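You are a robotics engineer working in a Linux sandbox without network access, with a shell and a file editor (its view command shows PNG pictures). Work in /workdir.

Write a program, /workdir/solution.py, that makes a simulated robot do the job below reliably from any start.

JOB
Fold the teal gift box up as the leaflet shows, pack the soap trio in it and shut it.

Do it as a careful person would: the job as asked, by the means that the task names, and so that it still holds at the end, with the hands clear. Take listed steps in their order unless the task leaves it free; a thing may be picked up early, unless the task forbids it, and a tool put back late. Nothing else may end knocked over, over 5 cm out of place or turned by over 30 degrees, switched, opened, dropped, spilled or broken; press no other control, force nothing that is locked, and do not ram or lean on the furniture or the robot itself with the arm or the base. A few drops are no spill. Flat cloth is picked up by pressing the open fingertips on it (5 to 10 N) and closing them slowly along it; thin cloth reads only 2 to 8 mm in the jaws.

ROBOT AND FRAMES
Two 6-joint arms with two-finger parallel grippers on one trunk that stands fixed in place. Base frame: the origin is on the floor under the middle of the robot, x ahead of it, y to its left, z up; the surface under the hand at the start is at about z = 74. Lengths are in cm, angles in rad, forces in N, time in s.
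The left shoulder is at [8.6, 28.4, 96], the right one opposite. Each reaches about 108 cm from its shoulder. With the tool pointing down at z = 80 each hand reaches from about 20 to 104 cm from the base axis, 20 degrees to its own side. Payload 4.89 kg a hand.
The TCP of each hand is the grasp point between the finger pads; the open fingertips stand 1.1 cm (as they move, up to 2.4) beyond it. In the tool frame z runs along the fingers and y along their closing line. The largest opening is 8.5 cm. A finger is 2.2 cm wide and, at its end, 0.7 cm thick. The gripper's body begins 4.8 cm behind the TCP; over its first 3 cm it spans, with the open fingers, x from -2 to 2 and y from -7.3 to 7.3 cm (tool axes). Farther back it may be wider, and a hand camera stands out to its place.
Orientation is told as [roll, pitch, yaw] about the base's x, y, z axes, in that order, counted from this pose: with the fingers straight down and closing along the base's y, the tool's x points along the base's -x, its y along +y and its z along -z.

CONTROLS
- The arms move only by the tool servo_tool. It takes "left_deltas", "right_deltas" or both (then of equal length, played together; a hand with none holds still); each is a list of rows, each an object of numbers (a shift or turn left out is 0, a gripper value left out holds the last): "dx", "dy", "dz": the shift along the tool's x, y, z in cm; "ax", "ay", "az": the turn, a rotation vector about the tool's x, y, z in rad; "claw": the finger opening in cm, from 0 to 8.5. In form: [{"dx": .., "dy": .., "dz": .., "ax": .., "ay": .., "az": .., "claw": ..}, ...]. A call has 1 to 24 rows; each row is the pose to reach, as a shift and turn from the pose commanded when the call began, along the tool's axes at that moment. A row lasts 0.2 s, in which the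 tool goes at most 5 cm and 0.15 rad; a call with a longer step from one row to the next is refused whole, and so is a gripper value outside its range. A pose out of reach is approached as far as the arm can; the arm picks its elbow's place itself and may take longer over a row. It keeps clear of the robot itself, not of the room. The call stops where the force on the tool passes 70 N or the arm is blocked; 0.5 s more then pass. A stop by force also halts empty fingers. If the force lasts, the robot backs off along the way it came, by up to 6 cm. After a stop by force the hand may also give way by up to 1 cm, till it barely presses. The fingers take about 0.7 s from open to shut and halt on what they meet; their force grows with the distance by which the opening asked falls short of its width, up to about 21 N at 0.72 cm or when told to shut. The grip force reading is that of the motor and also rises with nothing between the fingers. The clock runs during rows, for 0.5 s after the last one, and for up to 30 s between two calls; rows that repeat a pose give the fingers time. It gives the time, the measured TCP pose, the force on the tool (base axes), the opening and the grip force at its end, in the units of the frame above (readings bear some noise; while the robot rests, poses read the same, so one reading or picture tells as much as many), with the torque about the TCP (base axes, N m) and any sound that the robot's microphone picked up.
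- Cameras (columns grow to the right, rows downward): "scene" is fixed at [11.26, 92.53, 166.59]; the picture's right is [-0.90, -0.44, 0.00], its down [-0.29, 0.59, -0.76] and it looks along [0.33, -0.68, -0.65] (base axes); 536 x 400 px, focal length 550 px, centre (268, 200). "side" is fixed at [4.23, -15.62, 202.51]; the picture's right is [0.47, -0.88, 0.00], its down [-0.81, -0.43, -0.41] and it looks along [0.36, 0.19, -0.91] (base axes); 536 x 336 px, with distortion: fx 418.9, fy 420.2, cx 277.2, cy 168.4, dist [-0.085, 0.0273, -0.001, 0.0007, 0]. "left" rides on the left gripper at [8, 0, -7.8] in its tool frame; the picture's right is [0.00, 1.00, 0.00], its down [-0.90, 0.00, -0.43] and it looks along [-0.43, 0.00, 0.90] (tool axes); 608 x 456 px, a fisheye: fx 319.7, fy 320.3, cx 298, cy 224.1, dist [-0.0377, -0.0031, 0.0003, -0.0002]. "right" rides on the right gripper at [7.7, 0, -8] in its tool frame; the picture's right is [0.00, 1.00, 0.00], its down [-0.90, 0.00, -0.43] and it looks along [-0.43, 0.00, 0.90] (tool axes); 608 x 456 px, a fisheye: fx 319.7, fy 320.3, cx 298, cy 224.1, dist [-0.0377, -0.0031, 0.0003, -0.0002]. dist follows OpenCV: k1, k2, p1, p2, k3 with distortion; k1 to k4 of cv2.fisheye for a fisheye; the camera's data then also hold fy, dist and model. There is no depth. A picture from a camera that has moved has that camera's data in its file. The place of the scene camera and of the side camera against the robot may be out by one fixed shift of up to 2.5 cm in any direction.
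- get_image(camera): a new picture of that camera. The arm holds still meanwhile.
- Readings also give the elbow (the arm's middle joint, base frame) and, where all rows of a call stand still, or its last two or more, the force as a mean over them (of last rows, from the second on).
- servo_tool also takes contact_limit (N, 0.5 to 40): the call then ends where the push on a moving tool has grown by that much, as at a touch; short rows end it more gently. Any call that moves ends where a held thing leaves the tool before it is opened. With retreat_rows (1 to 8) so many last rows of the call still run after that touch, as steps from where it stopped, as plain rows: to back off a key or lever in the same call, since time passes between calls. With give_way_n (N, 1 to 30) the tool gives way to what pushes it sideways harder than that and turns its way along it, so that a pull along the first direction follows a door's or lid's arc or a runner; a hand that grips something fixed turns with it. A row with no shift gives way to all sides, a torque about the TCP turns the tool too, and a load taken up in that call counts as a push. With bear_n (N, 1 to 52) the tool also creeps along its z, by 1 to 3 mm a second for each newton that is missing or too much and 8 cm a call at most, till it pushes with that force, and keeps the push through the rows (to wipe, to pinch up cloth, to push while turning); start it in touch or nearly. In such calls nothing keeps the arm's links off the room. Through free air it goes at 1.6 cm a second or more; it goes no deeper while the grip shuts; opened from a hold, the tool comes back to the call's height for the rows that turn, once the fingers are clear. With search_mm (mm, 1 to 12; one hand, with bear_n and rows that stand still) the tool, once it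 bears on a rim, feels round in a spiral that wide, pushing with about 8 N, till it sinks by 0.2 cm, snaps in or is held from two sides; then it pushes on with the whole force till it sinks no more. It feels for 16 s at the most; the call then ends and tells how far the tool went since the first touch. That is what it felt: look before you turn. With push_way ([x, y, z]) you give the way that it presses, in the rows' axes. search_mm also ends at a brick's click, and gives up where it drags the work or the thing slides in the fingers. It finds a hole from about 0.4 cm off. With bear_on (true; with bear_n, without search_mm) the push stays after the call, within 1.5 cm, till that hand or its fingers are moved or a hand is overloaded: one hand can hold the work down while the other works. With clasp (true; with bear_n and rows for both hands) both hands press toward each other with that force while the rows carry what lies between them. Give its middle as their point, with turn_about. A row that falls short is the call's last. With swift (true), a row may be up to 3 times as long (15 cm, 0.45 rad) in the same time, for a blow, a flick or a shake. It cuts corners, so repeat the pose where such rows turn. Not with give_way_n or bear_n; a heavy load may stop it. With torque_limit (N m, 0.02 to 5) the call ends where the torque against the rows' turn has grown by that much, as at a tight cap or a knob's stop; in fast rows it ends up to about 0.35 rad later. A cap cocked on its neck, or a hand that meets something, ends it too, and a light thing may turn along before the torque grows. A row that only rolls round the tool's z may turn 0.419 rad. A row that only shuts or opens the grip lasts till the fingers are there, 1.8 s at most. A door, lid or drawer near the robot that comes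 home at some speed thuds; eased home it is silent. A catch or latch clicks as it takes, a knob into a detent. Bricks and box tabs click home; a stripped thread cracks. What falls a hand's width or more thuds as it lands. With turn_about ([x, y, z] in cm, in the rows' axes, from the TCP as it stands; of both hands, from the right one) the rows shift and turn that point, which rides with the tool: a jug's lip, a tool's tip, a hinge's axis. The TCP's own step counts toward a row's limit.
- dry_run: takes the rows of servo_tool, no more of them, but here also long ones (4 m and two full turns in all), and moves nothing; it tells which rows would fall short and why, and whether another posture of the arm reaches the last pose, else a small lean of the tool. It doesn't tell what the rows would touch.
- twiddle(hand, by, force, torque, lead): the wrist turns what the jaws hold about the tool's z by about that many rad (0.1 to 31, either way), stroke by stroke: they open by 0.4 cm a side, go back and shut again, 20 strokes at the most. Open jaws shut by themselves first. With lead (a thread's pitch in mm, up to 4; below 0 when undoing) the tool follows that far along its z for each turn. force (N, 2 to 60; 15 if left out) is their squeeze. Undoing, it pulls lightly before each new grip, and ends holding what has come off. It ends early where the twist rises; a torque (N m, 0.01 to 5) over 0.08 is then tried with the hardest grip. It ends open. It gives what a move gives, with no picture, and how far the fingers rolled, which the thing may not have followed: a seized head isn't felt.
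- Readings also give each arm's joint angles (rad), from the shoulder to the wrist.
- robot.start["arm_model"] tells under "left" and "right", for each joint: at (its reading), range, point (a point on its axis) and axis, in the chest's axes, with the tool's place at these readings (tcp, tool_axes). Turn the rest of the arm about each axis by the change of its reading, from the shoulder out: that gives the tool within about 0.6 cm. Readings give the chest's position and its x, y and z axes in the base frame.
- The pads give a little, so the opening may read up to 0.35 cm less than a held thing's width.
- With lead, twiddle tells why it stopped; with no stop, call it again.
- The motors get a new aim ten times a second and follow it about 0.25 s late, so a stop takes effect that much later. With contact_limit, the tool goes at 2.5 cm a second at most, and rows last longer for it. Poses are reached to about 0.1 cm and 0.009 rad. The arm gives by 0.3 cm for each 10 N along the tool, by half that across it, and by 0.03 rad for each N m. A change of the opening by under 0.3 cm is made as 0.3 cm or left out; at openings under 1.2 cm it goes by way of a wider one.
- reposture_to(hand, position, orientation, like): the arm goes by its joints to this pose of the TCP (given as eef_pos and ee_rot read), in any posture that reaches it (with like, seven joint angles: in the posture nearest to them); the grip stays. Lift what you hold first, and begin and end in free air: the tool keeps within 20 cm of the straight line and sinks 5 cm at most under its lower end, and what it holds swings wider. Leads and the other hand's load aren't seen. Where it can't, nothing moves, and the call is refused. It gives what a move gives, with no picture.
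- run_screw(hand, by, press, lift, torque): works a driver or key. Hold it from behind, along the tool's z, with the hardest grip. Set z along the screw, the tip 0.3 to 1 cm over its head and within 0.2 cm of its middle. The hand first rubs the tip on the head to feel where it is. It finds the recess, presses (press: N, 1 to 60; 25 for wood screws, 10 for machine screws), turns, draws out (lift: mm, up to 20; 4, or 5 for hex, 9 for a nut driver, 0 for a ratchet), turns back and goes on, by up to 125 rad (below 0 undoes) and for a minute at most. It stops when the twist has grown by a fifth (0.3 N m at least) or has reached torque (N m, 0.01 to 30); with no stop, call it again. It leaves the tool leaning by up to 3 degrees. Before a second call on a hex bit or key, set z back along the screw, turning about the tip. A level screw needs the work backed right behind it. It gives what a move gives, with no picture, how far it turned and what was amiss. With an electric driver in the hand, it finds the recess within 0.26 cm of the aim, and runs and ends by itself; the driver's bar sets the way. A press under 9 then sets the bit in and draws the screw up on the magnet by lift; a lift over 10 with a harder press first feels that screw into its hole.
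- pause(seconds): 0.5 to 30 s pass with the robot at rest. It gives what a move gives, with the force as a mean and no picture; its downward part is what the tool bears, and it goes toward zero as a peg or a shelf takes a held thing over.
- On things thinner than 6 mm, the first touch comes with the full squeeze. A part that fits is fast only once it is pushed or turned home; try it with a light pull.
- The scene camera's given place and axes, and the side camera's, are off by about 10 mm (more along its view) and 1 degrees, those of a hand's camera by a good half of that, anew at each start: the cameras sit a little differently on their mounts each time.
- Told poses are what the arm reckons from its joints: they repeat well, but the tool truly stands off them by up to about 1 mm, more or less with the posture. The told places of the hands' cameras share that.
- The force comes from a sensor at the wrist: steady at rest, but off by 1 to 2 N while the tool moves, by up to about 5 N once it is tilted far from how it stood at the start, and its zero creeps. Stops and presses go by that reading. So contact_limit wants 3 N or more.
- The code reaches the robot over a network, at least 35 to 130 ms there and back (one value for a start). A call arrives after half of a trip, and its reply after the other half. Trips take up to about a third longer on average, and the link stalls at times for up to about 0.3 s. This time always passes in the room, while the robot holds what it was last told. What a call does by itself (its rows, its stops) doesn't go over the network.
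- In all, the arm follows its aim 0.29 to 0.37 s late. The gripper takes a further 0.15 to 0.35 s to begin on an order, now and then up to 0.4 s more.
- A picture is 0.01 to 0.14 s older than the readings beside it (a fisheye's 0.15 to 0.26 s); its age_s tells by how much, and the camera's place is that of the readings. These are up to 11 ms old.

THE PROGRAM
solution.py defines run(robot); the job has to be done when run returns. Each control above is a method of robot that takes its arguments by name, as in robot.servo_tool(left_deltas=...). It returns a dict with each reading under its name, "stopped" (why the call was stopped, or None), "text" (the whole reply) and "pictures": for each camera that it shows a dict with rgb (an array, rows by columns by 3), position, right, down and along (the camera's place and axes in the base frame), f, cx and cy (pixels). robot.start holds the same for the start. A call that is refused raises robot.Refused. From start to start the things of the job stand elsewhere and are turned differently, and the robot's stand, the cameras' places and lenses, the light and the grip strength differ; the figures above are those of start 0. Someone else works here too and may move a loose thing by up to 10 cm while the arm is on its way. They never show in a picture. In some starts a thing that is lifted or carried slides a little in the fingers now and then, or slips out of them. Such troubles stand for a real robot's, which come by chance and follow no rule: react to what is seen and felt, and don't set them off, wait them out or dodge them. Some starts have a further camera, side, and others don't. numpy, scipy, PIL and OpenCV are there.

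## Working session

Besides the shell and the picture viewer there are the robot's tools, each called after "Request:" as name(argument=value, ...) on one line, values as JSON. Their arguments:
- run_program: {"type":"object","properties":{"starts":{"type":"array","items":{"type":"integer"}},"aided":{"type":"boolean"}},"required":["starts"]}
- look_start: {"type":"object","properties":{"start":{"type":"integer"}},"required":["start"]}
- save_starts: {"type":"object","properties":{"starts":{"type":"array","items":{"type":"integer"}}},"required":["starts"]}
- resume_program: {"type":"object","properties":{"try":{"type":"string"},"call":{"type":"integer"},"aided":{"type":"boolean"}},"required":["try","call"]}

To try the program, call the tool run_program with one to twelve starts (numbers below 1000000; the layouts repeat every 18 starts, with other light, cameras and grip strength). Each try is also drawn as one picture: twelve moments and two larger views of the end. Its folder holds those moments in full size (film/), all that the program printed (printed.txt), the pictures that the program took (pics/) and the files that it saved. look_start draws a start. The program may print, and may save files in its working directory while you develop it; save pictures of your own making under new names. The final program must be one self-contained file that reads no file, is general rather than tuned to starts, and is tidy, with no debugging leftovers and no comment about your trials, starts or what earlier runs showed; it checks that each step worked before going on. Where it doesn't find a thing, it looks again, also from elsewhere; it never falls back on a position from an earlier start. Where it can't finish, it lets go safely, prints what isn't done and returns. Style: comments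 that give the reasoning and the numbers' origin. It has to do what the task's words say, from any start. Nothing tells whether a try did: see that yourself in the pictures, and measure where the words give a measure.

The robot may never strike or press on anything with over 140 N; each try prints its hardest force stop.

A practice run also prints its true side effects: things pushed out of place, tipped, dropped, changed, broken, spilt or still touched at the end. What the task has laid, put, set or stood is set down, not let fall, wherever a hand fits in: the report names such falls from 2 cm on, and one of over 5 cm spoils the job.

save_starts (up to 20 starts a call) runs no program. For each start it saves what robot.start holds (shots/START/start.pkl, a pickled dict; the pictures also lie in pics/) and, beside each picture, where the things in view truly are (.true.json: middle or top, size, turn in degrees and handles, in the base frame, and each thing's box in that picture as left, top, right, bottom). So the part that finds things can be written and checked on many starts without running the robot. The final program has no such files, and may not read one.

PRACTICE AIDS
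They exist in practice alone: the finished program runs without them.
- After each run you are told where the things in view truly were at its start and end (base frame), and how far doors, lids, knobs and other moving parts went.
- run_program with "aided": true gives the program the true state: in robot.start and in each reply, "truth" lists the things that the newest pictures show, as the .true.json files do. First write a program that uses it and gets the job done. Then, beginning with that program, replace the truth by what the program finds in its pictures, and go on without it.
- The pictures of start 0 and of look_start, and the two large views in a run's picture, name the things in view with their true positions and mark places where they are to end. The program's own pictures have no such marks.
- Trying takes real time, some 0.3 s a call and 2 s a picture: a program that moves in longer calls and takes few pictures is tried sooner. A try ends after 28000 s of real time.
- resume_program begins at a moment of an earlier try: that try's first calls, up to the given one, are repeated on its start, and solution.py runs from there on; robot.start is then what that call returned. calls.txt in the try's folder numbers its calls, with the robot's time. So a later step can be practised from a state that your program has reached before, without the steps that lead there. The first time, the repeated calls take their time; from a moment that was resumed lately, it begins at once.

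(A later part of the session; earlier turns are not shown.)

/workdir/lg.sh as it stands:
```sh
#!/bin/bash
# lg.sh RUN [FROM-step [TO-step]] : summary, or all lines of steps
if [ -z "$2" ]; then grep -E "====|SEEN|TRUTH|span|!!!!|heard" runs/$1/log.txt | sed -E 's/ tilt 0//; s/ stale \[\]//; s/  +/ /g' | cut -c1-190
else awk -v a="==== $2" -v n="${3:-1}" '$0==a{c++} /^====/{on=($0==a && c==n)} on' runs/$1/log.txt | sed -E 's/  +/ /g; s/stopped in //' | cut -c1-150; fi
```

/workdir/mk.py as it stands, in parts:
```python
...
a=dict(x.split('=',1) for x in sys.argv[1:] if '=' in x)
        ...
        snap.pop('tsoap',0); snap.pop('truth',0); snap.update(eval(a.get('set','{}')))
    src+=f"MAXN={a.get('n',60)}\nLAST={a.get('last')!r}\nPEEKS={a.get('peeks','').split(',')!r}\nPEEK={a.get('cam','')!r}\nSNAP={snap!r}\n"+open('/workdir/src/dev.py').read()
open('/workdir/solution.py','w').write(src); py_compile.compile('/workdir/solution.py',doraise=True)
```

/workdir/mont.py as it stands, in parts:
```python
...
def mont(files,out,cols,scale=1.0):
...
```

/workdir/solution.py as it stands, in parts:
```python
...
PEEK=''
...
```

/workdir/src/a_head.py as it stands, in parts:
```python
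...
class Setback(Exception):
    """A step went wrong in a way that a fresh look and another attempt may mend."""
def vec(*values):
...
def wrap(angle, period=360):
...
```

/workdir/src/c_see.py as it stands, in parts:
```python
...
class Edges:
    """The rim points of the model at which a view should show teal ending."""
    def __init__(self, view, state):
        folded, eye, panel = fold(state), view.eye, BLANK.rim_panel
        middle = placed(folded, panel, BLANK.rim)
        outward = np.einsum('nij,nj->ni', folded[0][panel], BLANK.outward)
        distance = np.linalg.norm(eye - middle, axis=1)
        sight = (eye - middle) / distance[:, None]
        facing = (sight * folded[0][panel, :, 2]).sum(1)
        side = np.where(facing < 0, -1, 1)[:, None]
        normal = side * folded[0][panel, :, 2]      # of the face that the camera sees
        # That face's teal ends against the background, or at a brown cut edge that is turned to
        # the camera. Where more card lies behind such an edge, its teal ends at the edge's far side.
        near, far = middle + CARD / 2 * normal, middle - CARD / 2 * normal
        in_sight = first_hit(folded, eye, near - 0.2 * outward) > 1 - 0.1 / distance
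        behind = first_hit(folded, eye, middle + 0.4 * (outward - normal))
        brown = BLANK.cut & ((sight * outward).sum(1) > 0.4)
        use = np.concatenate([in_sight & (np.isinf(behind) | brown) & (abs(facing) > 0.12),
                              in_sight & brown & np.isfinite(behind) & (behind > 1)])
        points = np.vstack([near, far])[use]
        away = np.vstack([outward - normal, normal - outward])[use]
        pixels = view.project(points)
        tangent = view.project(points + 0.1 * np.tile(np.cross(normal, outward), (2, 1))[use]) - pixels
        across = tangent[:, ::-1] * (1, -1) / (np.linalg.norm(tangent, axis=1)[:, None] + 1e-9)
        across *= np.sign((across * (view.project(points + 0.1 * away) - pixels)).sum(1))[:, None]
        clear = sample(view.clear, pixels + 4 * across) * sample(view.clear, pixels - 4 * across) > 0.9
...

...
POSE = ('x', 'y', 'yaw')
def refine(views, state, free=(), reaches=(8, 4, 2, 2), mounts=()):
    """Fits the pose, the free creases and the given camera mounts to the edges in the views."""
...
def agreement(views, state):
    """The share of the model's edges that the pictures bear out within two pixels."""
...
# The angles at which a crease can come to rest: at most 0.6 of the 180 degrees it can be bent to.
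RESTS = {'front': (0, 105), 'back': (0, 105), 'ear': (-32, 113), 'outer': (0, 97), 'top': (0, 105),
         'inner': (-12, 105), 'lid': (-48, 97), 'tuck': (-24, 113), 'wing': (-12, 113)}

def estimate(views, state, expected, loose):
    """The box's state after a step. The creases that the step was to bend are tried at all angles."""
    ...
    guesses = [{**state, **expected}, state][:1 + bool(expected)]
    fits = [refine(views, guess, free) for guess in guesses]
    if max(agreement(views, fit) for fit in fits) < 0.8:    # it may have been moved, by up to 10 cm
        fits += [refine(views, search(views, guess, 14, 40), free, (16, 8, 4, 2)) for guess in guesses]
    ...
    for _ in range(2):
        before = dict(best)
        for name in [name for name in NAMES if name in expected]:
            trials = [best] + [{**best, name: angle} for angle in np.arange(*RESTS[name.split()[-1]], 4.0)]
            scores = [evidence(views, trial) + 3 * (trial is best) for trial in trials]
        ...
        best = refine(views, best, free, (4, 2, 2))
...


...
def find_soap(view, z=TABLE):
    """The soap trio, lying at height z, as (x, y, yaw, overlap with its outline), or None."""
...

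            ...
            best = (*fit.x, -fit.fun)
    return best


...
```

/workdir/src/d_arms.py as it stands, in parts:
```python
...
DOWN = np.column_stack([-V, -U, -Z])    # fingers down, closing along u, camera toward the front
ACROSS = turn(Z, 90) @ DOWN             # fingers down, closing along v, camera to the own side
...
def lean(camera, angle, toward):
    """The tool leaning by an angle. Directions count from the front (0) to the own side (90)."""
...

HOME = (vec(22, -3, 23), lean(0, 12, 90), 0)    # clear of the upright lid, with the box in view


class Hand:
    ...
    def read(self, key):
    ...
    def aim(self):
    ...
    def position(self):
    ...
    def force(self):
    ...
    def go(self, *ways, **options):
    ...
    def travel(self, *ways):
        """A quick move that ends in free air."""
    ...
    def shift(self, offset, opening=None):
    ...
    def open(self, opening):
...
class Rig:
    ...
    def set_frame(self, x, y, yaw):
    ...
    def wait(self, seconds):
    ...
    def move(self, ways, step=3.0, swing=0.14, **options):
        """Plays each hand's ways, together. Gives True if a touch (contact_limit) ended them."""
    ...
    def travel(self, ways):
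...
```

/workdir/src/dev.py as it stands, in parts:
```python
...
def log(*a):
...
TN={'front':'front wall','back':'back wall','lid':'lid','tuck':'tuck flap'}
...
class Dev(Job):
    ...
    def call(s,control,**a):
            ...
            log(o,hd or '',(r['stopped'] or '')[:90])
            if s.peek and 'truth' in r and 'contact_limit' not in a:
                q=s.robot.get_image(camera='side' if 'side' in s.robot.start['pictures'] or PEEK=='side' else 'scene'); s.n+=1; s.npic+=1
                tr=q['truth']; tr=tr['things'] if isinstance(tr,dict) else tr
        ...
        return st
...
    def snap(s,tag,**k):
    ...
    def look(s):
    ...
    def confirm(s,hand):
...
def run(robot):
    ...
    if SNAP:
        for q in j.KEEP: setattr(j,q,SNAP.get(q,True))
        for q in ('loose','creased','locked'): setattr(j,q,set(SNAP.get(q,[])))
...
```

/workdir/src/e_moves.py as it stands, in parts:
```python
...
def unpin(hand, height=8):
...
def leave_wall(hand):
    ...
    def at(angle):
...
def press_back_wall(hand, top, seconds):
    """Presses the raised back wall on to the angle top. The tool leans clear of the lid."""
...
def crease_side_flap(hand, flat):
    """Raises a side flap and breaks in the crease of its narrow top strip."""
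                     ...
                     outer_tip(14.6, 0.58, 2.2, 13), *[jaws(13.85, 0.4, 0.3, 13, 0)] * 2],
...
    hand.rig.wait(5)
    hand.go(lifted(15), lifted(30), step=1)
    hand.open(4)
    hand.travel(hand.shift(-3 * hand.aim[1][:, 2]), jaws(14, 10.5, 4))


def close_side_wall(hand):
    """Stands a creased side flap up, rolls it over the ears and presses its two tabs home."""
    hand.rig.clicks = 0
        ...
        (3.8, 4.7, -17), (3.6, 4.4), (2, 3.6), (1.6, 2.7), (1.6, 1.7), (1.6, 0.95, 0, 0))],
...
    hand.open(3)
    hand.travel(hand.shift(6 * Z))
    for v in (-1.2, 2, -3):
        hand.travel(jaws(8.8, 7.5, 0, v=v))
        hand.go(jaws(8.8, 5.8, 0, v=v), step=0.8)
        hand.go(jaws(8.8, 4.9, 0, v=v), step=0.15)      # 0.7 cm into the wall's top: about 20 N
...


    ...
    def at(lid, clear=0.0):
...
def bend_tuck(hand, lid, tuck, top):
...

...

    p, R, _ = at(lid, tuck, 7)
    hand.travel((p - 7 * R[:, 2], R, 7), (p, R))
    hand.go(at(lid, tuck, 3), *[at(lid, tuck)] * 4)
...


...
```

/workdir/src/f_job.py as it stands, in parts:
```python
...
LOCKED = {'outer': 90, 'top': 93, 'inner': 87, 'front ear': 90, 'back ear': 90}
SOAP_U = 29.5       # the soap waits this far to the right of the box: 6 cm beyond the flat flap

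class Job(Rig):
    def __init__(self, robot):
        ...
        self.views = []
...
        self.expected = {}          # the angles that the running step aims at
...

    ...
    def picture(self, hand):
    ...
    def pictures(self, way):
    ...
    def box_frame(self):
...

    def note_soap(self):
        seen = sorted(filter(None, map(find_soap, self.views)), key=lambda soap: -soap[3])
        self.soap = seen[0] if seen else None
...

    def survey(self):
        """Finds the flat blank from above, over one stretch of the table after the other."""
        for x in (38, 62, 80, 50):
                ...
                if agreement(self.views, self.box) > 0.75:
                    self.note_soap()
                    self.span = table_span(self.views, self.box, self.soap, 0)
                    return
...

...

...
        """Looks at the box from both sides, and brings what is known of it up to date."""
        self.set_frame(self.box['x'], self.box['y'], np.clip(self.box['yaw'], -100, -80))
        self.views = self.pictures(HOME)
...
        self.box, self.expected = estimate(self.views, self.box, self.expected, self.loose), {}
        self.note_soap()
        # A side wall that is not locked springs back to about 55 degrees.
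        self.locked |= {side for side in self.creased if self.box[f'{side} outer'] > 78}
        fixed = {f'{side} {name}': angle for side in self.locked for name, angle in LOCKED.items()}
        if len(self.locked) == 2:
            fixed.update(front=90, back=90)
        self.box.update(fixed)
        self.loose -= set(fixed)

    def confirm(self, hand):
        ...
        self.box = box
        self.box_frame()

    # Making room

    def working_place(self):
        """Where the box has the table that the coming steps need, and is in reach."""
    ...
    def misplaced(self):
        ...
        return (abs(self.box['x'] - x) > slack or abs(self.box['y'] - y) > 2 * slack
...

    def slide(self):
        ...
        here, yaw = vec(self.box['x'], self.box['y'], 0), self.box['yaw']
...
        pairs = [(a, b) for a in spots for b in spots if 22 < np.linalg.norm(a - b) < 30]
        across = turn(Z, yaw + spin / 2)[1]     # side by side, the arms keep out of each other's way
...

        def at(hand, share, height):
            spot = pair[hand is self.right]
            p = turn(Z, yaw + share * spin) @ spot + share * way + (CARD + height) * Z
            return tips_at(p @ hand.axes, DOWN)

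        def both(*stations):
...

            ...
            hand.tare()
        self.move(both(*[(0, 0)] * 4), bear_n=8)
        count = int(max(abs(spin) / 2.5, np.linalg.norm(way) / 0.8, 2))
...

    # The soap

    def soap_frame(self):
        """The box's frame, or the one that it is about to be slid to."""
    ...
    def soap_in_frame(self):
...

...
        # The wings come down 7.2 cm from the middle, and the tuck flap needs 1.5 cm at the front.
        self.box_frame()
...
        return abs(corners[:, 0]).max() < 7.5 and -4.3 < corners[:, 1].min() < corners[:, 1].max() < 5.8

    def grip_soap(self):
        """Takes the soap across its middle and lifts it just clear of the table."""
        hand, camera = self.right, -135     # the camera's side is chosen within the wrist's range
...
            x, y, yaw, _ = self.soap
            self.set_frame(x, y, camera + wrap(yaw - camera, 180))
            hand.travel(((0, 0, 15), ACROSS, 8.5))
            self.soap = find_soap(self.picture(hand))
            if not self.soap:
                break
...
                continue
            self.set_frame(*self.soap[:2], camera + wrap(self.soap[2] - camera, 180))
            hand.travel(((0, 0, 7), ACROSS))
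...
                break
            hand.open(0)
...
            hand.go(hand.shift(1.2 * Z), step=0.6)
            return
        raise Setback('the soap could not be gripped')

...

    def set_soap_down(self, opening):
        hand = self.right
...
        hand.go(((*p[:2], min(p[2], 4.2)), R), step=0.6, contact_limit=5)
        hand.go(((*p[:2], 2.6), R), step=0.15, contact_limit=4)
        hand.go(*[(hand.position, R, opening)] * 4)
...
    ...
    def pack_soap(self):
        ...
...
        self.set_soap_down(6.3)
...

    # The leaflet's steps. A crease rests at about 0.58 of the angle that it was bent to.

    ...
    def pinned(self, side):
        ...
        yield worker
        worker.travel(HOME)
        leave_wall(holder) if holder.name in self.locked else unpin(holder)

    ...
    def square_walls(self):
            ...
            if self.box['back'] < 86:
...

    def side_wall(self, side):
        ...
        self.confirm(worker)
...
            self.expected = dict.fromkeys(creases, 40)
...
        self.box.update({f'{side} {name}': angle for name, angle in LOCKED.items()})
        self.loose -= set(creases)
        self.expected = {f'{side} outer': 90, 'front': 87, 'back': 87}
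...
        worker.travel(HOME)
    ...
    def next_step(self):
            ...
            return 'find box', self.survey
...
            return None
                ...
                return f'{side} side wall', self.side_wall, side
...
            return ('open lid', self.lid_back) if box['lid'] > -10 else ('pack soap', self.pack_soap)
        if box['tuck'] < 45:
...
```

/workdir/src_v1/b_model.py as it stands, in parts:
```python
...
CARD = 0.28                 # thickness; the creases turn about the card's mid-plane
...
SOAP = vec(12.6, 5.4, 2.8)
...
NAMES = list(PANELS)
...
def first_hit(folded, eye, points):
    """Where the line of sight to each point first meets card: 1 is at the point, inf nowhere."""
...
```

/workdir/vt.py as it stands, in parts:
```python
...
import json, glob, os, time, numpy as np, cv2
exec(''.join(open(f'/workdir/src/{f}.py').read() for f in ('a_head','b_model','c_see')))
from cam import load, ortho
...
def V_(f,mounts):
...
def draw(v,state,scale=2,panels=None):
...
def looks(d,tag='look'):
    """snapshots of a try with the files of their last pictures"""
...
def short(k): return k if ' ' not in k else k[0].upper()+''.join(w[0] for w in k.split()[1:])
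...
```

```bash
cd /workdir && ./lg.sh 060_start11 | sed -E 's/ (Lfe|Rfe|Lbe|Rbe|Lo|Ro|Lt|Rt|Li|Ri)=(8[5-9]|9[0-5])//g' | tail -42; ./lg.sh 060_start11 "shut lid"; ./lg.sh 060_start11 "square walls"
```

```text
 TRUTH (34.68 -0.17 -88.8) front=90 Lfe=-23 Rfe=-23 soap ([37.5, -29.5, 75.4], 0.0)
==== raise tuck flap
[129] t=207 SEEN (34.80 -0.21 -88.7) front=90 tuck=63 Lfe=-24 Rfe=-24 agree 0.95 soap [ 37.56 -29.51 179.84 0.97]
 TRUTH (34.68 -0.17 -88.8) front=90 Lfe=-23 Rfe=-23 soap ([37.5, -29.5, 75.4], 0.0) stale ['tuck']
==== back wall
[167] t=293 SEEN (35.40 -0.30 -88.5) front=90 back=90 Lfe=-24 Lbe=-28 Rfe=-25 Rbe=-28 agree 0.94 soap [ 37.61 -29.8 179.79 0.97]
 TRUTH (35.27 -0.30 -88.5) front=90 Lfe=-23 Lbe=-28 Rfe=-23 Rbe=-28 soap ([37.5, -29.5, 75.4], 0.0) stale ['back', 'front', 'lid']
==== right ears
[189] t=341 SEEN (35.48 -0.31 -88.2) front=86 back=83 tuck=-2 Lfe=-23 Lbe=-29 agree 0.89 soap [ 37.55 -29.53 179.68 0.97]
 TRUTH (35.37 -0.30 -88.5) front=89 back=90 Lfe=-23 Lbe=-28 soap ([37.5, -29.5, 75.4], 0.0) stale ['back', 'front', 'lid']
==== left ears
[211] t=392 SEEN (35.50 -0.31 -88.3) front=86 back=84 lid=-2 agree 0.88 soap [ 37.52 -29.54 -0.31 0.97]
 TRUTH (35.40 -0.30 -88.2) front=84 back=83 soap ([37.5, -29.5, 75.4], 0.0) stale ['back', 'front', 'lid']
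==== square walls
[229] t=431 SEEN (34.56 -0.44 -91.1) front=86 back=94 agree 0.88 soap [ 37.56 -29.52 -0.66 0.96]
 TRUTH (34.40 -0.40 -91.2) front=85 back=82 soap ([37.5, -29.5, 75.4], 0.0) stale ['back', 'front', 'lid']
==== right side wall
 [269] close_side_wall:880 r p=[ 8.63 -1.21 7.98] F=[-0.8 -4.6 19.4] w=0.0 ['heard: click, click'] 
[277] t=525 SEEN (34.57 -0.39 -91.2) front=90 back=89 lid=-3 tuck=-2 agree 0.90 soap [ 37.58 -29.52 179.45 0.97]
 TRUTH (34.47 -0.40 -90.9) front=85 back=92 Rw=4 soap ([37.5, -29.5, 75.4], 0.0) stale ['back', 'front', 'lid']
==== left side wall
 [312] close_side_wall:875 l p=[ 9.04 -1.26 4.09] F=[-0.2 0.8 0.8] w=3.03 ['heard: click, click'] 
[324] t=617 SEEN (34.78 -0.21 -91.3) front=90 back=90 lid=-3 tuck=-2 agree 0.79 soap [ 37.58 -29.52 179.38 0.97]
 TRUTH (34.60 -0.23 -91.2) front=88 back=88 Rw=4 soap ([37.5, -29.5, 75.4], 0.0) stale ['lid']
==== open lid
[341] t=647 SEEN (34.75 -0.22 -91.3) front=90 back=90 lid=-20 tuck=-4 agree 0.80 soap [ 37.55 -29.52 179.48 0.96]
 TRUTH (34.57 -0.27 -91.5) front=89 back=89 tuck=-7 Rw=4 soap ([37.5, -29.5, 75.4], 0.0) stale ['lid']
==== pack soap
[363] t=682 SEEN (34.87 -0.21 -91.3) front=90 back=90 lid=-21 tuck=-6 agree 0.80 soap [34.67 -0.13 89.44 0.95]
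 TRUTH (34.70 -0.27 -91.2) front=89 back=89 lid=-20 tuck=-7 Rw=4 soap ([34.5, -0.2, 75.7], 90.0) stale ['lid']
==== tuck flap
[383] t=726 SEEN (34.87 -0.28 -91.8) front=90 back=90 lid=-5 tuck=67 agree 0.80 soap [34.69 -0.36 88.54 0.95]
 TRUTH (34.70 -0.33 -91.8) front=89 back=89 lid=-20 tuck=69 Rw=4 soap ([34.5, -0.3, 75.7], 89.0) stale ['lid']
==== right wing
[400] t=760 SEEN (34.83 -0.40 -91.5) front=90 back=90 lid=-14 tuck=68 Rw=99 agree 0.71 soap [34.66 -0.33 88.82 0.95]
 TRUTH (34.70 -0.30 -91.8) front=90 back=91 lid=-8 tuck=58 Rw=98 soap ([34.5, -0.2, 75.7], 89.0) stale ['lid']
==== left wing
[417] t=794 SEEN (34.85 -0.43 -91.4) front=90 back=90 lid=-14 tuck=68 Lw=100 Rw=99 agree 0.75 soap [34.69 -0.25 89.91 0.95]
 TRUTH (34.63 -0.30 -91.5) front=90 back=89 lid=-11 tuck=58 Lw=101 Rw=98 soap ([34.5, -0.3, 75.7], 90.0) stale ['lid']
==== shut lid
[433] t=833 SEEN (34.52 -1.32 -91.3) front=90 back=90 lid=97 tuck=89 Lw=100 Rw=99 agree 0.80 soap None
 TRUTH (34.43 -0.20 -91.5) front=90 back=89 lid=91 tuck=58 Lw=101 Rw=98 soap ([34.3, -0.3, 75.7], 89.0) stale ['tuck']
==== shut lid
 [418] shut_lid:952 r p=[ 0.01 10.2 19.4 ] F=[ 3. 1.7 -2.2] w=4.96 
 [419] shut_lid:956 r p=[ 0.05 9.45 17.4 ] F=[-0.2 0.1 0. ] w=4.96 
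 [420] shut_lid:956 r p=[ 0.02 7.27 16.91] F=[0.1 0.5 2.1] w=4.37 
 [421] shut_lid:956 r p=[ 0. 6.49 16.55] F=[-0.5 -0.1 3.5] w=3.81 
 [422] shut_lid:956 r p=[-0. 5.76 16.44] F=[-0.8 -0.5 4.5] w=3.44 
 [423] shut_lid:957 r p=[-0. -3.45 11.73] F=[-3.3 -1.7 6.2] w=3.48 
 [424] shut_lid:957 r p=[ 0.02 -4.91 8.82] F=[-2.3 -2.4 6.1] w=3.48 
 [425] shut_lid:961 r p=[ 0. -5.34 7.24] F=[-1.8 -1.6 4.4] w=5.7 
 [427] shut_lid:964 r p=[ 0.06 -5.38 9.13] F=[-2.6 -1. 1.8] w=5.7 
 [428] shut_lid:965 r p=[ 0.07 -5.39 17.12] F=[-2.4 -1.2 2.5] w=5.7 
 [429] pictures:1000 l p=[21.98 -3.05 23.01] F=[ 0. 0.1 -0.3] w=0.0 r p=[21.93 -3.04 22.99] F=[-0.9 -0.3 -0.1] w=0.0 
[433] t=833 SEEN (34.52 -1.32 -91.3) front=90 back=90 lid=97 tuck=89 Lfe=90 Lbe=90 Lw=100 Lo=90 Lt=93 Li=87 Rfe=90 Rbe=90 Rw=99 Ro=90 Rt=93 Ri=87 agre
 TRUTH (34.43 -0.20 -91.5) front=90 back=89 lid=91 tuck=58 Lfe=90 Lbe=90 Lw=101 Lo=90 Lt=95 Li=86 Rfe=90 Rbe=90 Rw=98 Ro=90 Rt=86 Ri=93 tilt 0 soap ([
==== square walls
 [212] pin:610 l p=[17.56 -0.08 9.49] F=[ 0.7 -0.4 -0.2] w=5.99 
 [213] pin:611 l p=[17.59 -0. 3.07] F=[ 0.1 -0.4 1. ] w=5.99 
 [214] pin:615 l p=[17.5 0.05 2.5 ] F=[-0.4 0.4 -0.5] w=5.99 
 [215] pin:616 l p=[17.48 0.09 2.32] F=[ 0.1 -1.8 38.8] w=6.22 
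[217] confirm (35.47 -0.33 -88.3) fr truth (35.37 -0.30 -88.2) fr
 [218] press_back_wall:743 r p=[ 3.55 14.36 6.28] F=[ 1.5 0.8 -1.8] w=0.0 
 [219] press_back_wall:744 r p=[3.78 6.42 7.05] F=[3. 8.2 1.2] w=0.0 
 [221] press_back_wall:746 r p=[20.75 10.3 14.2 ] F=[-0.1 -0.8 -0.3] w=0.0 
 [222] pinned:1246 r p=[21.94 -2.9 23.08] F=[-1.5 0.3 2.2] w=0.0 
 [223] unpin:625 l p=[17.51 0.04 7.09] F=[-1. 0.9 -1.1] w=5.99 row 4 (left hand): the held thing left the tool; the commanded pose is now the 
 [224] unpin:625 l p=[17.35 0.14 9.23] F=[-0. 0.7 -0.8] w=5.99 
 [225] pictures:1000 l p=[21.94 -2.89 23.02] F=[ 0.1 -0.1 -0.1] w=0.0 r p=[21.97 -2.92 22.98] F=[0.2 0.2 0. ] w=0.0 
[229] t=431 SEEN (34.56 -0.44 -91.1) front=86 back=94 Lfe=90 Lbe=91 Rfe=89 Rbe=90 agree 0.88 soap [ 37.56 -29.52 -0.66 0.96]
 TRUTH (34.40 -0.40 -91.2) front=85 back=82 Lfe=88 Lbe=89 Rfe=89 Rbe=90 tilt 0 soap ([37.5, -29.5, 75.4], 0.0) stale ['back', 'front', 'lid']
```

```bash
cd /workdir && cat > t.py <<'E'
from vt import *
im=cv2.imread('runs/060_start1/pics/381_left.png'); a=cv2.resize(im[140:260,0:160],None,fx=3.8,fy=3.8,interpolation=cv2.INTER_CUBIC)
im=cv2.imread('runs/060_start1/pics/404_left.png'); b=im
L=looks('runs/060_start11'); ims=[]
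for s in L:
    if s['step'] in ('left wing','shut lid'):
        for f in s['files']:
            v=V_(f,s['mounts']); d=draw(v,s['box'],2)
            ims.append(d[100:800,:700] if v.hand=='left' else d[100:800,-700:])
mont(ims,'v/b.png',2,0.9); mont([a,b],'v/a.png',2)
E
python3 t.py
```

```text
(no output)
```

View /workdir/v/a.png

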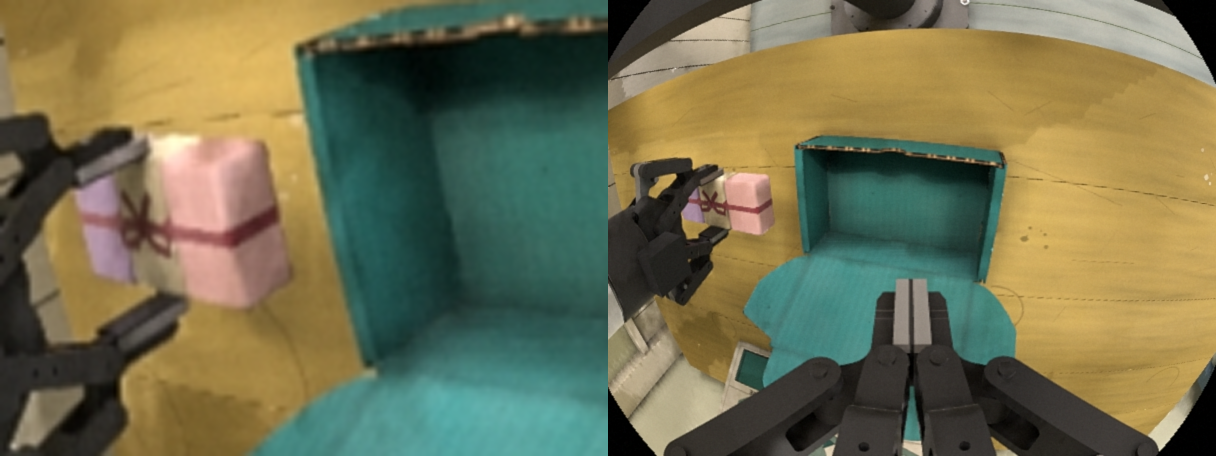

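View /workdir/v/b.png

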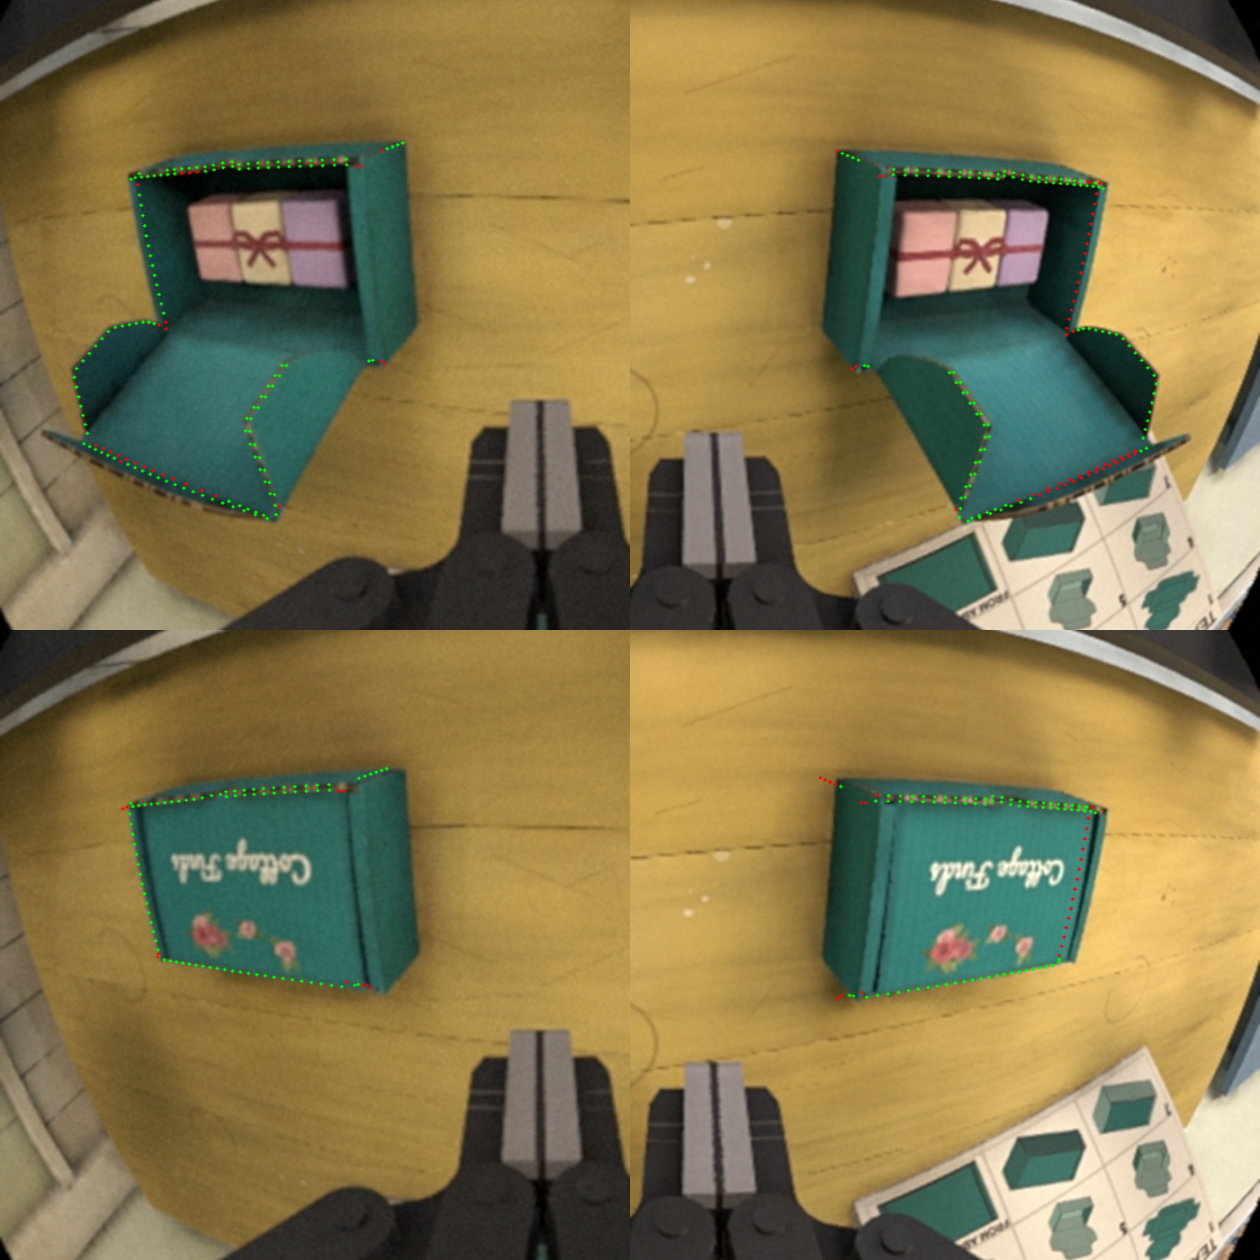

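```bash
cd /workdir && cat > ed.py <<'E'
def sub(f,a,b):
    f='/workdir/src/'+f; s=open(f).read(); assert s.count(a)==1,(f,a,s.count(a)); open(f,'w').write(s.replace(a,b))
def cut(f,a,b,new):
    f='/workdir/src/'+f; s=open(f).read(); assert s.count(a)==1,(f,a,s.count(a)); i=s.index(a); j=s.index(b,i) if b else len(s); open(f,'w').write(s[:i]+new+s[j:])
A,B,C,D,M,J='a_head.py','b_model.py','c_see.py','d_arms.py','e_moves.py','f_job.py'
E
cat > t.py <<'E'
from vt import *
import sys
from multiprocessing import Pool
def one(a):
    r,s=a
    vs=[V_(f,s['mounts']) for f in s['files']]; ex=s['expected']; b=dict(s['before']); t=s['truth']
    loose=set(s['loose'])|set(ex)
    st=estimate(vs,b,ex,loose)
    err={k:st[k]-t[k] for k in s['fresh'] if k in loose}
    n=sum(len(Edges(v,st).pixels) for v in vs)
    return r,s['step'],np.array([st[k]-t[k] for k in POSE]),agreement(vs,st),n,err,st
if __name__=='__main__':
    jobs=[(r,s) for r in sys.argv[1:] for s in looks('runs/'+r) if s['step'] not in ('slide box','set soap aside','calibrate')]
    jobs=[j for i,j in enumerate(jobs) if sum(q[0]==j[0] and q[1]['step']==j[1]['step'] for q in jobs[:i])<2]
    with Pool(2) as p: R=p.map(one,jobs)
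    for r,step,e,ag,n,err,st in R: print(r[4:],step[:14].ljust(14),e,'%.2f'%ag,n,' '.join(f'{short(k)}{v:+.0f}' for k,v in err.items() if abs(v)>3.5),'|',' '.join(f'{k[0]}={st[k]:.0f}' for k in ('front','back','lid','tuck')))
    print('rms',np.sqrt(np.mean([r[2]**2 for r in R],0)),'agree',np.mean([r[3] for r in R]))
E
python3 - <<'E'
from ed import *
sub(C,"""        behind = first_hit(folded, eye, middle + 0.4 * (outward - normal))
""","""        beyond = outward - (outward * sight).sum(1)[:, None] * sight
        beyond /= np.linalg.norm(beyond, axis=1)[:, None] + 1e-9
        behind = first_hit(folded, eye, middle + 0.45 * beyond)
""")
sub(C,"away = np.vstack([outward - normal, normal - outward])[use]","away = np.vstack([beyond, -beyond])[use]")
E
OMP_NUM_THREADS=1 python3 t.py 060_start11 060_start6 060_start1
```

```text
start11 front wall     [ 0.13 -0.02  0.14] 0.97 502  | f=90 b=0 l=0 t=0
start11 raise tuck fla [ 0.13 -0.04  0.06] 0.96 503  | f=90 b=0 l=0 t=61
start11 back wall      [0.16 0.01 0.03] 0.95 573  | f=89 b=90 l=1 t=-1
start11 right ears     [ 0.12 -0.01  0.3 ] 0.92 538  | f=86 b=83 l=1 t=-1
start11 left ears      [ 0.1 -0.  -0.1] 0.90 562  | f=86 b=82 l=1 t=-1
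start11 square walls   [ 0.16 -0.04  0.18] 0.90 553  | f=86 b=92 l=1 t=-0
start11 right side wal [ 0.17  0.01 -0.06] 0.93 493  | f=89 b=89 l=-2 t=-2
start11 left side wall [0.19 0.   0.04] 0.92 400  | f=90 b=90 l=-2 t=-2
start11 open lid       [0.17 0.03 0.26] 0.92 369  | f=90 b=90 l=-21 t=-6
start11 pack soap      [ 0.17  0.02 -0.07] 0.92 389  | f=90 b=90 l=-21 t=-6
start11 tuck flap      [ 0.16 -0.01  0.07] 0.91 421  | f=90 b=90 l=-6 t=68
start11 right wing     [ 0.14 -0.02  0.21] 0.92 355  | f=90 b=90 l=-13 t=59
start11 left wing      [ 0.22 -0.03  0.27] 0.94 382  | f=90 b=90 l=-13 t=58
start11 shut lid       [ 0.12 -0.04  0.31] 0.91 336 lid-7 | f=90 b=90 l=84 t=89
start6 front wall     [-0.05  0.03 -0.08] 0.96 493  | f=89 b=0 l=0 t=0
start6 raise tuck fla [-0.08  0.01  0.06] 0.97 485  | f=89 b=0 l=0 t=64
start6 back wall      [-0.03 -0.03 -0.33] 0.93 568  | f=89 b=88 l=0 t=1
start6 right ears     [-0.08  0.02  0.05] 0.91 532  | f=84 b=80 l=0 t=1
start6 left ears      [-0.06 -0.01 -0.36] 0.90 566  | f=85 b=82 l=0 t=1
start6 square walls   [-0.07 -0.02 -0.18] 0.92 598  | f=91 b=90 l=0 t=1
start6 right side wal [-0.01 -0.02 -0.12] 0.93 520  | f=90 b=90 l=0 t=1
start6 left side wall [-0.05 -0.04 -0.15] 0.91 418  | f=90 b=90 l=-0 t=1
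start6 open lid       [-0.04 -0.   -0.43] 0.91 403  | f=90 b=90 l=-21 t=-4
start6 pack soap      [-0.03 -0.03 -0.39] 0.92 399  | f=90 b=90 l=-21 t=-4
start6 tuck flap      [-0.05  0.   -0.07] 0.91 395  | f=90 b=90 l=-21 t=-4
start6 tuck flap      [-0.04  0.01 -0.16] 0.91 394  | f=90 b=90 l=-20 t=-4
start1 front wall     [-0.01 -0.1  -0.07] 0.96 434  | f=88 b=0 l=0 t=0
start1 raise tuck fla [ 0.02 -0.12  0.02] 0.97 420  | f=88 b=0 l=0 t=64
start1 back wall      [ 0.08 -0.11 -0.16] 0.93 505  | f=87 b=87 l=1 t=2
start1 right ears     [ 0.03 -0.12  0.2 ] 0.91 553  | f=83 b=79 l=0 t=2
start1 left ears      [-0.01 -0.11 -0.19] 0.91 584  | f=84 b=80 l=0 t=2
start1 square walls   [ 0.05 -0.09  0.12] 0.92 579  | f=88 b=89 l=1 t=3
start1 right side wal [ 0.05 -0.12 -0.18] 0.93 484  | f=89 b=89 l=1 t=2
start1 left side wall [ 0.08 -0.13 -0.08] 0.92 393  | f=90 b=90 l=0 t=2
start1 open lid       [ 0.13 -0.13  0.05] 0.93 376  | f=90 b=90 l=-22 t=-3
start1 pack soap      [ 0.1  -0.   -0.26] 0.90 356  | f=90 b=90 l=-20 t=-4
rms [0.11 0.06 0.19] agree 0.9249476675732807
```

```bash
cd /workdir && python3 - <<'E'
from ed import *
# top strip and locking
sub(M,"""              0.15, 'the top strip')
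    hand.rig.wait(5)
""","""              0.15, 'the top strip')
    # The strip is bent far enough when the TCP has come to 13.6; stiffer card takes a harder push.
    for _ in range(3):
        short = hand.position[0] - 13.6
        if short < 0.1 or hand.force[0] > 32:
            break
        hand.go(hand.shift(short * vec(-1.5, 0, 0.7)), step=0.15)
    hand.rig.wait(5)
""")
sub(M,"""        0.8, 'the inner wall')
    hand.open(3)
""","""        0.8, 'the inner wall')
    # Sliding down, the inner pad drags the inner wall with it while it holds the tabs over their slots.
    hand.go(hand.shift(-1.1 * Z), step=0.2)
    hand.go((hand.position, hand.aim[1]))
    hand.open(3)
""")
cut(J,"        if side not in self.creased:\n            self.expected","        worker.travel(HOME)\n        leave_wall(holder) if holder.name in self.locked else unpin(holder, 9)","""        if side not in self.creased:
            self.expected = dict(zip(creases, SPRUNG))
            crease_side_flap(worker, flat=sum(self.box[name] for name in creases) < 20)
            self.creased.add(side)
        self.box.update(zip(creases, SPRUNG))
        self.expected = {**dict(zip(creases, LOCKED.values())), 'front': 88, 'back': 88}
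        close_side_wall(worker)
""")
sub(J,"SOAP_U = 29.5","SPRUNG = (50, 50, 60)       # the first three of them, where a creased flap stands free\nSOAP_U = 29.5")
sub(C,"""RESTS = {'front': (0, 105), 'back': (0, 105), 'ear': (-32, 113), 'outer': (0, 97), 'top': (0, 105),
         'inner': (-12, 105), 'lid': (-48, 97), 'tuck': (-24, 113), 'wing': (-12, 113)}""",
"""RESTS = {'front': (0, 105), 'back': (0, 105), 'ear': (-40, 113), 'lid': (-48, 93), 'tuck': (-24, 113),
         'wing': (-12, 113)}""")
sub(C,"""        for name in [name for name in NAMES if name in expected]:
""","""        for name in [name for name in NAMES if name in expected and name.split()[-1] in RESTS]:
""")
sub(C,"""    return {**best, **{name: np.clip(best[name], *RESTS[name.split()[-1]]) for name in free}}
""","""    return best
""")
sub(C,"""    fits = [refine(views, guess, free) for guess in guesses]
""","""    fits = [refine(views, guess, free) for guess in guesses]
""")
# looks
cut(J,"    def note_soap(self):","    def survey","""    def note_soap(self):
        seen = sorted(filter(None, map(find_soap, self.views[-2:])), key=lambda soap: -soap[3])
        if seen and (seen[0][3] > 0.8 or not self.soap):
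            self.soap = seen[0]
        # In the box a wall hides the soap's near end from either camera, so the mean is truer.
        if len(seen) == 2 and seen[1][3] > 0.8 and math.dist(seen[0][:2], seen[1][:2]) < 4:
            self.soap = (*np.mean([soap[:2] for soap in seen], 0), *self.soap[2:])

""")
cut(J,"    def look(self):","        self.note_soap()\n        # A side","""    def look(self):
        \"\"\"Looks at the box from both sides, and brings what is known of it up to date.\"\"\"
        # Only a flat view shows whether a lid stands a few degrees proud of the walls.
        ways = [FLAT_VIEW, HOME] if self.expected.get('lid', 0) > 80 else [HOME]
        self.loose |= set(self.expected)
        for _ in range(3):
            place = self.box['x'], self.box['y']
            self.set_frame(*place, np.clip(self.box['yaw'], -100, -80))
            self.views = [view for way in ways for view in self.pictures(way)]
            self.box = estimate(self.views, self.box, self.expected, self.loose)
            if math.dist(place, (self.box['x'], self.box['y'])) < 4:    # else the hands follow it
                break
        self.expected = {}
""")
sub(D,"HOME = (vec(22, -3, 23), lean(0, 12, 90), 0)    # clear of the upright lid, with the box in view\n",
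"HOME = (vec(22, -3, 23), lean(0, 12, 90), 0)    # clear of the upright lid, with the box in view\nFLAT_VIEW = (vec(20, -1, 14), lean(90, 50, 90), 0)\n")
# slide
sub(J,"""        # The card lags behind the fingertips by about an eighth of their way.
        way = 1.12 * (vec(*self.working_place(), 0) - here)
        spin = np.clip(1.12 * wrap(-90 - yaw), -45, 45)
""","""        way, swing = vec(*self.working_place(), 0) - here, np.clip(wrap(-90 - yaw), -35, 35)
        # The card lags behind the fingertips: by a tenth of their way, and more in turning.
        lead, spin = 1.1 * way, 1.25 * swing + np.clip(swing, -4, 4)
""")
sub(J,"+ share * way + (CARD + height) * Z","+ share * lead + (CARD + height) * Z")
cut(J,"        self.move(both(*[(0, 0)] * 4), bear_n=8)","    # The soap","""        # 0.3 cm too deep is a push of 10 N, which lets the pads take the card along.
        count = int(max(abs(spin) / 2.5, np.linalg.norm(lead) / 0.8, 4))
        self.move(both((0, 0), *[(k / count, -0.3) for k in range(count + 1)]))
        self.travel({hand: [hand.shift(10 * Z)] for hand in self.hands.values()})
        self.box.update(zip(POSE, (*(here + way)[:2], wrap(yaw + swing))))

""")
sub(J,"or abs(wrap(self.box['yaw'] + 90)) > 3 * slack)","or abs(wrap(self.box['yaw'] + 90)) > 4 * slack)")
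# soap
cut(J,"    def soap_packed(self):","    # The leaflet's steps","""    def soap_packed(self):
        # The wings come down 7.3 cm from the middle, and the tuck flap needs 1.3 cm at the front.
        self.box_frame()
        corners = self.soap_in_frame()
        return abs(corners[:, 0]).max() < 7.3 and -4.2 < corners[:, 1].min() < corners[:, 1].max() < 5.8

    def grip_soap(self):
        \"\"\"Takes the soap across its middle and lifts it just clear of the table.\"\"\"
        hand, camera = self.right, -135     # the camera's side is chosen within the wrist's range
        for _ in range(4):
            x, y, yaw, _ = self.soap
            self.set_frame(x, y, camera + wrap(yaw - camera, 180))
            hand.travel(((0, 0, 15), ACROSS, 8.5))
            self.soap = find_soap(self.picture(hand))
            if not self.soap:
                break
            if self.soap[3] < 0.85 or math.dist(self.soap[:2], (x, y)) > 2:
                continue
            self.set_frame(*self.soap[:2], camera + wrap(self.soap[2] - camera, 180))
            hand.travel(((0, 0, 9), ACROSS, 6.8))
            if hand.go(((0, 0, 3), ACROSS), step=1, contact_limit=4):
                break
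            hand.open(0)
            self.carrying = True
            self.check_grip()
            hand.go(hand.shift(1.2 * Z), step=0.6)
            return
        raise Setback('the soap could not be gripped')

    def check_grip(self):
        if abs(self.right.read('width') - SOAP[1]) > 0.6:
            self.carrying, self.soap = False, None
            raise Setback('the soap is not in the hand')

    def set_soap_down(self):
        \"\"\"Lowers the soap till it bears: 8 N also lay it flat if it has tilted in the fingers.\"\"\"
        hand = self.right
        p, R = hand.aim
        if not hand.go(((*p[:2], min(p[2], 5.5)), R), step=0.6, contact_limit=6):
            hand.go(((*p[:2], 2.6), R), step=0.15, contact_limit=8)
        if hand.position[2] > 6.5:      # it has met a wall's top, so it goes down beside the box
            hand.go(((*p[:2], 11.5), R), ((SOAP_U, 0, 11.5), R), ((SOAP_U, 0, 5.5), R), step=2)
            hand.go(((SOAP_U, 0, 2.6), R), step=0.15, contact_limit=8)
        hand.go(*[(hand.position, R, 6.3)] * 4)
        self.carrying = False
        hand.travel(hand.shift(8 * Z), hand.shift(12 * Z, 8.5))
        self.soap = find_soap(self.picture(hand))

    def park_soap(self):
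        \"\"\"Sets the soap down to the right of the box's working place, out of the fingers' way.\"\"\"
        self.grip_soap()
        self.soap_frame()
        self.right.go(((SOAP_U, 3, 4.2), DOWN), step=1.5, swing=0.08)
        self.check_grip()
        self.set_soap_down()

    def pack_soap(self):
        hand = self.right
        self.grip_soap()
        self.box_frame()
        if hand.position[0] > 20:
            hand.go(((20, -0.5, 4.2), ACROSS), step=1.5, swing=0.08)
            self.check_grip()
            # If it meets the table too soon it has slid down the fingers, and is gripped afresh.
            if hand.go(((20, -0.5, 3.35), ACROSS), step=0.15, contact_limit=4):
                raise Setback('the soap has slid in the fingers')
        self.confirm(self.left)
        # The soap passes 3 cm over the walls: that is more than it can slide without falling.
        hand.go(((*hand.aim[0][:2], 11.5), hand.aim[1]), ((0, -0.5, 11.5), ACROSS), step=2)
        self.check_grip()
        self.set_soap_down()
        hand.travel(((12, -3, 20), ACROSS))

""")
sub(J,"self.set_soap_down(6.3)\n        for hand","self.box_frame()\n            self.set_soap_down()\n        for hand")
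sub(J,"self.calibrated = self.carrying = False","self.calibrated = self.carrying = self.packed = False")
sub(J,"""        if not self.soap:
            return 'find soap', self.seek_soap
""","""        if not self.soap and not self.packed:
            return 'find soap', self.seek_soap
""")
sub(J,"""        if not self.soap_packed():
            return""","""        self.packed = self.packed or self.soap_packed()
        if not self.packed:
            return""")
sub(J,"press_back_wall(hand, 92, 1)","press_back_wall(hand, 87, 1)")
sub(J,"if box['lid'] > 84 and len(self.locked) == 2:","if self.packed and box['lid'] > 85:")
sub(M,"""    p, R, _ = at(lid, tuck, 7)
""","""    tuck = max(tuck, -lid)      # the jaws come straight down, and stand the flap up as they shut
    p, R, _ = at(lid, tuck, 7)
""")
sub('dev.py',"KEEP=('box','soap','span','calibrated')","KEEP=('box','soap','span','calibrated','packed')")
sub('dev.py',"SNAP.get(q,True)","SNAP.get(q,q=='calibrated')")
cut('dev.py',"                q=s.robot.get_image(","        return r\n","""                for c in PEEK.split('+'):
                    q=s.robot.get_image(camera=c); s.n+=1; s.npic+=1
                    tr=q['truth']; tr=tr['things'] if isinstance(tr,dict) else tr
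                    N={t['name'].replace('teal gift box ',''):t for t in tr}; s.T.update(N); s.new.update(N)
                log('        ',' '.join(f"{short(k)}={s.new[n]['now']:.0f}" for k,n in TN.items() if n in s.new and any(w in k for w in WATCH)))
""")
sub('dev.py',"if s.peek and 'truth' in r and 'contact_limit' not in a:","if s.peek and 'truth' in r and f.f_code.co_name in PEEKF:")
m=open('mk.py').read()
m=m.replace('''\\nSNAP={snap!r}''','''\\nWATCH={a.get('watch','').split(',')!r}\\nPEEKF={a.get('funcs','').split(',')!r}\\nSNAP={snap!r}''')
open('mk.py','w').write(m)
E
ls runs/060_start7/pics | head -8; ./mk.py from=060_start7 "first=right side wall" n=2 "peeks=right side wall,left side wall" cam=scene+right watch=outer,top,inner funcs=crease_side_flap,close_side_wall
```

```text
000_left.json
000_left.png
000_right.json
000_right.png
000_scene.json
000_scene.png
000_side.json
000_side.png
resume call 296 of 443
```

Request:
resume_program(try="060_start7", call=296, aided=true)

```text
start 7: the program ran to its end; ended at 716 s after 212 calls; force stops 1, the hardest at 70 N; side effects: none; picture: runs/061_start7/film.png
truly, at the start (base frame, cm): teal gift box middle [42.8, 21.1, 74.1], turned -15.0 degrees; soap trio middle [34.3, -10.8, 75.4], turned -141.0 degrees; teal gift box inside top [42.9, 21.5, 74.3], turned -15.0 degrees; leaflet middle [74.7, 9.3, 87.3], turned -87.0 degrees; teal gift box right front ear middle [51.7, 10.2, 74.1], turned to -0.0 degrees (shut 90.0, open 0.0); teal gift box tuck flap middle [49.1, 44.5, 74.1], turned to -0.0 degrees (shut 90.0, open 0.0); teal gift box lid middle [47.0, 37.0, 74.1], turned to -0.0 degrees (shut 90.0, open 0.0); teal gift box right inner wall middle [60.1, 16.4, 74.1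], turned to 0.0 degrees (shut 90.0, open 0.0); teal gift box right wall top middle [57.2, 17.2, 74.1], turned to 0.0 degrees (shut 90.0, open 0.0); teal gift box left lid wing middle [37.3, 39.7, 74.1], turned to 0.0 degrees (shut 90.0, open 0.0); teal gift box right lid wing middle [56.8, 34.4, 74.1], turned to 0.0 degrees (shut 90.0, open 0.0); teal gift box right outer wall middle [54.4, 18.0, 74.1], turned to -0.0 degrees (shut 90.0, open 0.0); teal gift box back wall middle [44.9, 29.1, 74.1], turned to -0.0 degrees (shut 90.0, open 0.0); teal gift box front wall middle [40.6, 13.1, 74.1], turned to 0.0 degrees (shut 90.0, open 0.0); teal gift box left back ear middle [33.8, 31.9, 74.1], turned to 0.0 degrees (shut 90.0, open 0.0); teal gift box right back ear middle [56.0, 26.0, 74.1], turned to 0.0 degrees (shut 90.0, open 0.0)
truly, at the end (base frame, cm): teal gift box middle [33.5, 0.2, 74.1], turned -89.0 degrees; soap trio middle [37.7, -29.5, 75.4], turned 180.0 degrees; teal gift box inside top [33.9, 0.2, 74.3], turned -89.0 degrees; teal gift box left lid wing middle [39.0, 10.4, 85.1], turned to 0.2 degrees (shut 90.0, open 0.0); teal gift box right lid wing middle [39.4, -9.9, 85.1], turned to 0.2 degrees (shut 90.0, open 0.0); teal gift box left wall top middle [33.4, 9.2, 79.4], turned to 91.4 degrees (shut 90.0, open 0.0); teal gift box right wall top middle [33.7, -8.9, 79.4], turned to 94.6 degrees (shut 90.0, open 0.0); teal gift box tuck flap middle [39.1, 0.2, 92.7], turned to 1.4 degrees (shut 90.0, open 0.0); teal gift box left outer wall middle [33.4, 9.5, 76.8], turned to 89.5 degrees (shut 90.0, open 0.0); teal gift box left front ear middle [30.2, 9.1, 76.7], turned to 89.5 degrees (shut 90.0, open 0.0); teal gift box left inner wall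 middle [33.4, 8.8, 76.8], turned to 88.2 degrees (shut 90.0, open 0.0); teal gift box right outer wall middle [33.7, -9.2, 76.8], turned to 89.5 degrees (shut 90.0, open 0.0); teal gift box right front ear middle [30.5, -8.9, 76.7], turned to 89.5 degrees (shut 90.0, open 0.0); teal gift box right inner wall middle [33.7, -8.5, 76.8], turned to 85.9 degrees (shut 90.0, open 0.0); teal gift box left back ear middle [36.6, 9.2, 76.7], turned to 89.5 degrees (shut 90.0, open 0.0); teal gift box right back ear middle [36.9, -8.8, 76.7], turned to 89.5 degrees (shut 90.0, open 0.0)
truly, parts that move: teal gift box right front ear turns from 90 (shut) to 0 (open) degrees: -0 at the start, -46.4 to 156.1 on the way, 89.5 at the end; teal gift box tuck flap turns from 90 (shut) to 0 (open) degrees: -0 at the start, -24.7 to 115 on the way, 1.4 at the end; teal gift box lid turns from 90 (shut) to 0 (open) degrees: -0 at the start, -7.5 to 5.2 on the way, 0.9 at the end; teal gift box right inner wall turns from 90 (shut) to 0 (open) degrees: 0 at the start, -12.4 to 108.4 on the way, 85.9 at the end; teal gift box right wall top turns from 90 (shut) to 0 (open) degrees: 0 at the start, -0.3 to 116.2 on the way, 94.6 at the end; teal gift box left lid wing turns from 90 (shut) to 0 (open) degrees: 0 at the start, 0 to 0.3 on the way, 0.2 at the end; teal gift box right lid wing turns from 90 (shut) to 0 (open) degrees: 0 at the start, 0 to 0.2 on the way, 0.2 at the end; teal gift box right outer wall turns from 90 (shut) to 0 (open) degrees: -0 at the start, -0.2 to 90.2 on the way, 89.5 at the end
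right side wall, left side wall
```

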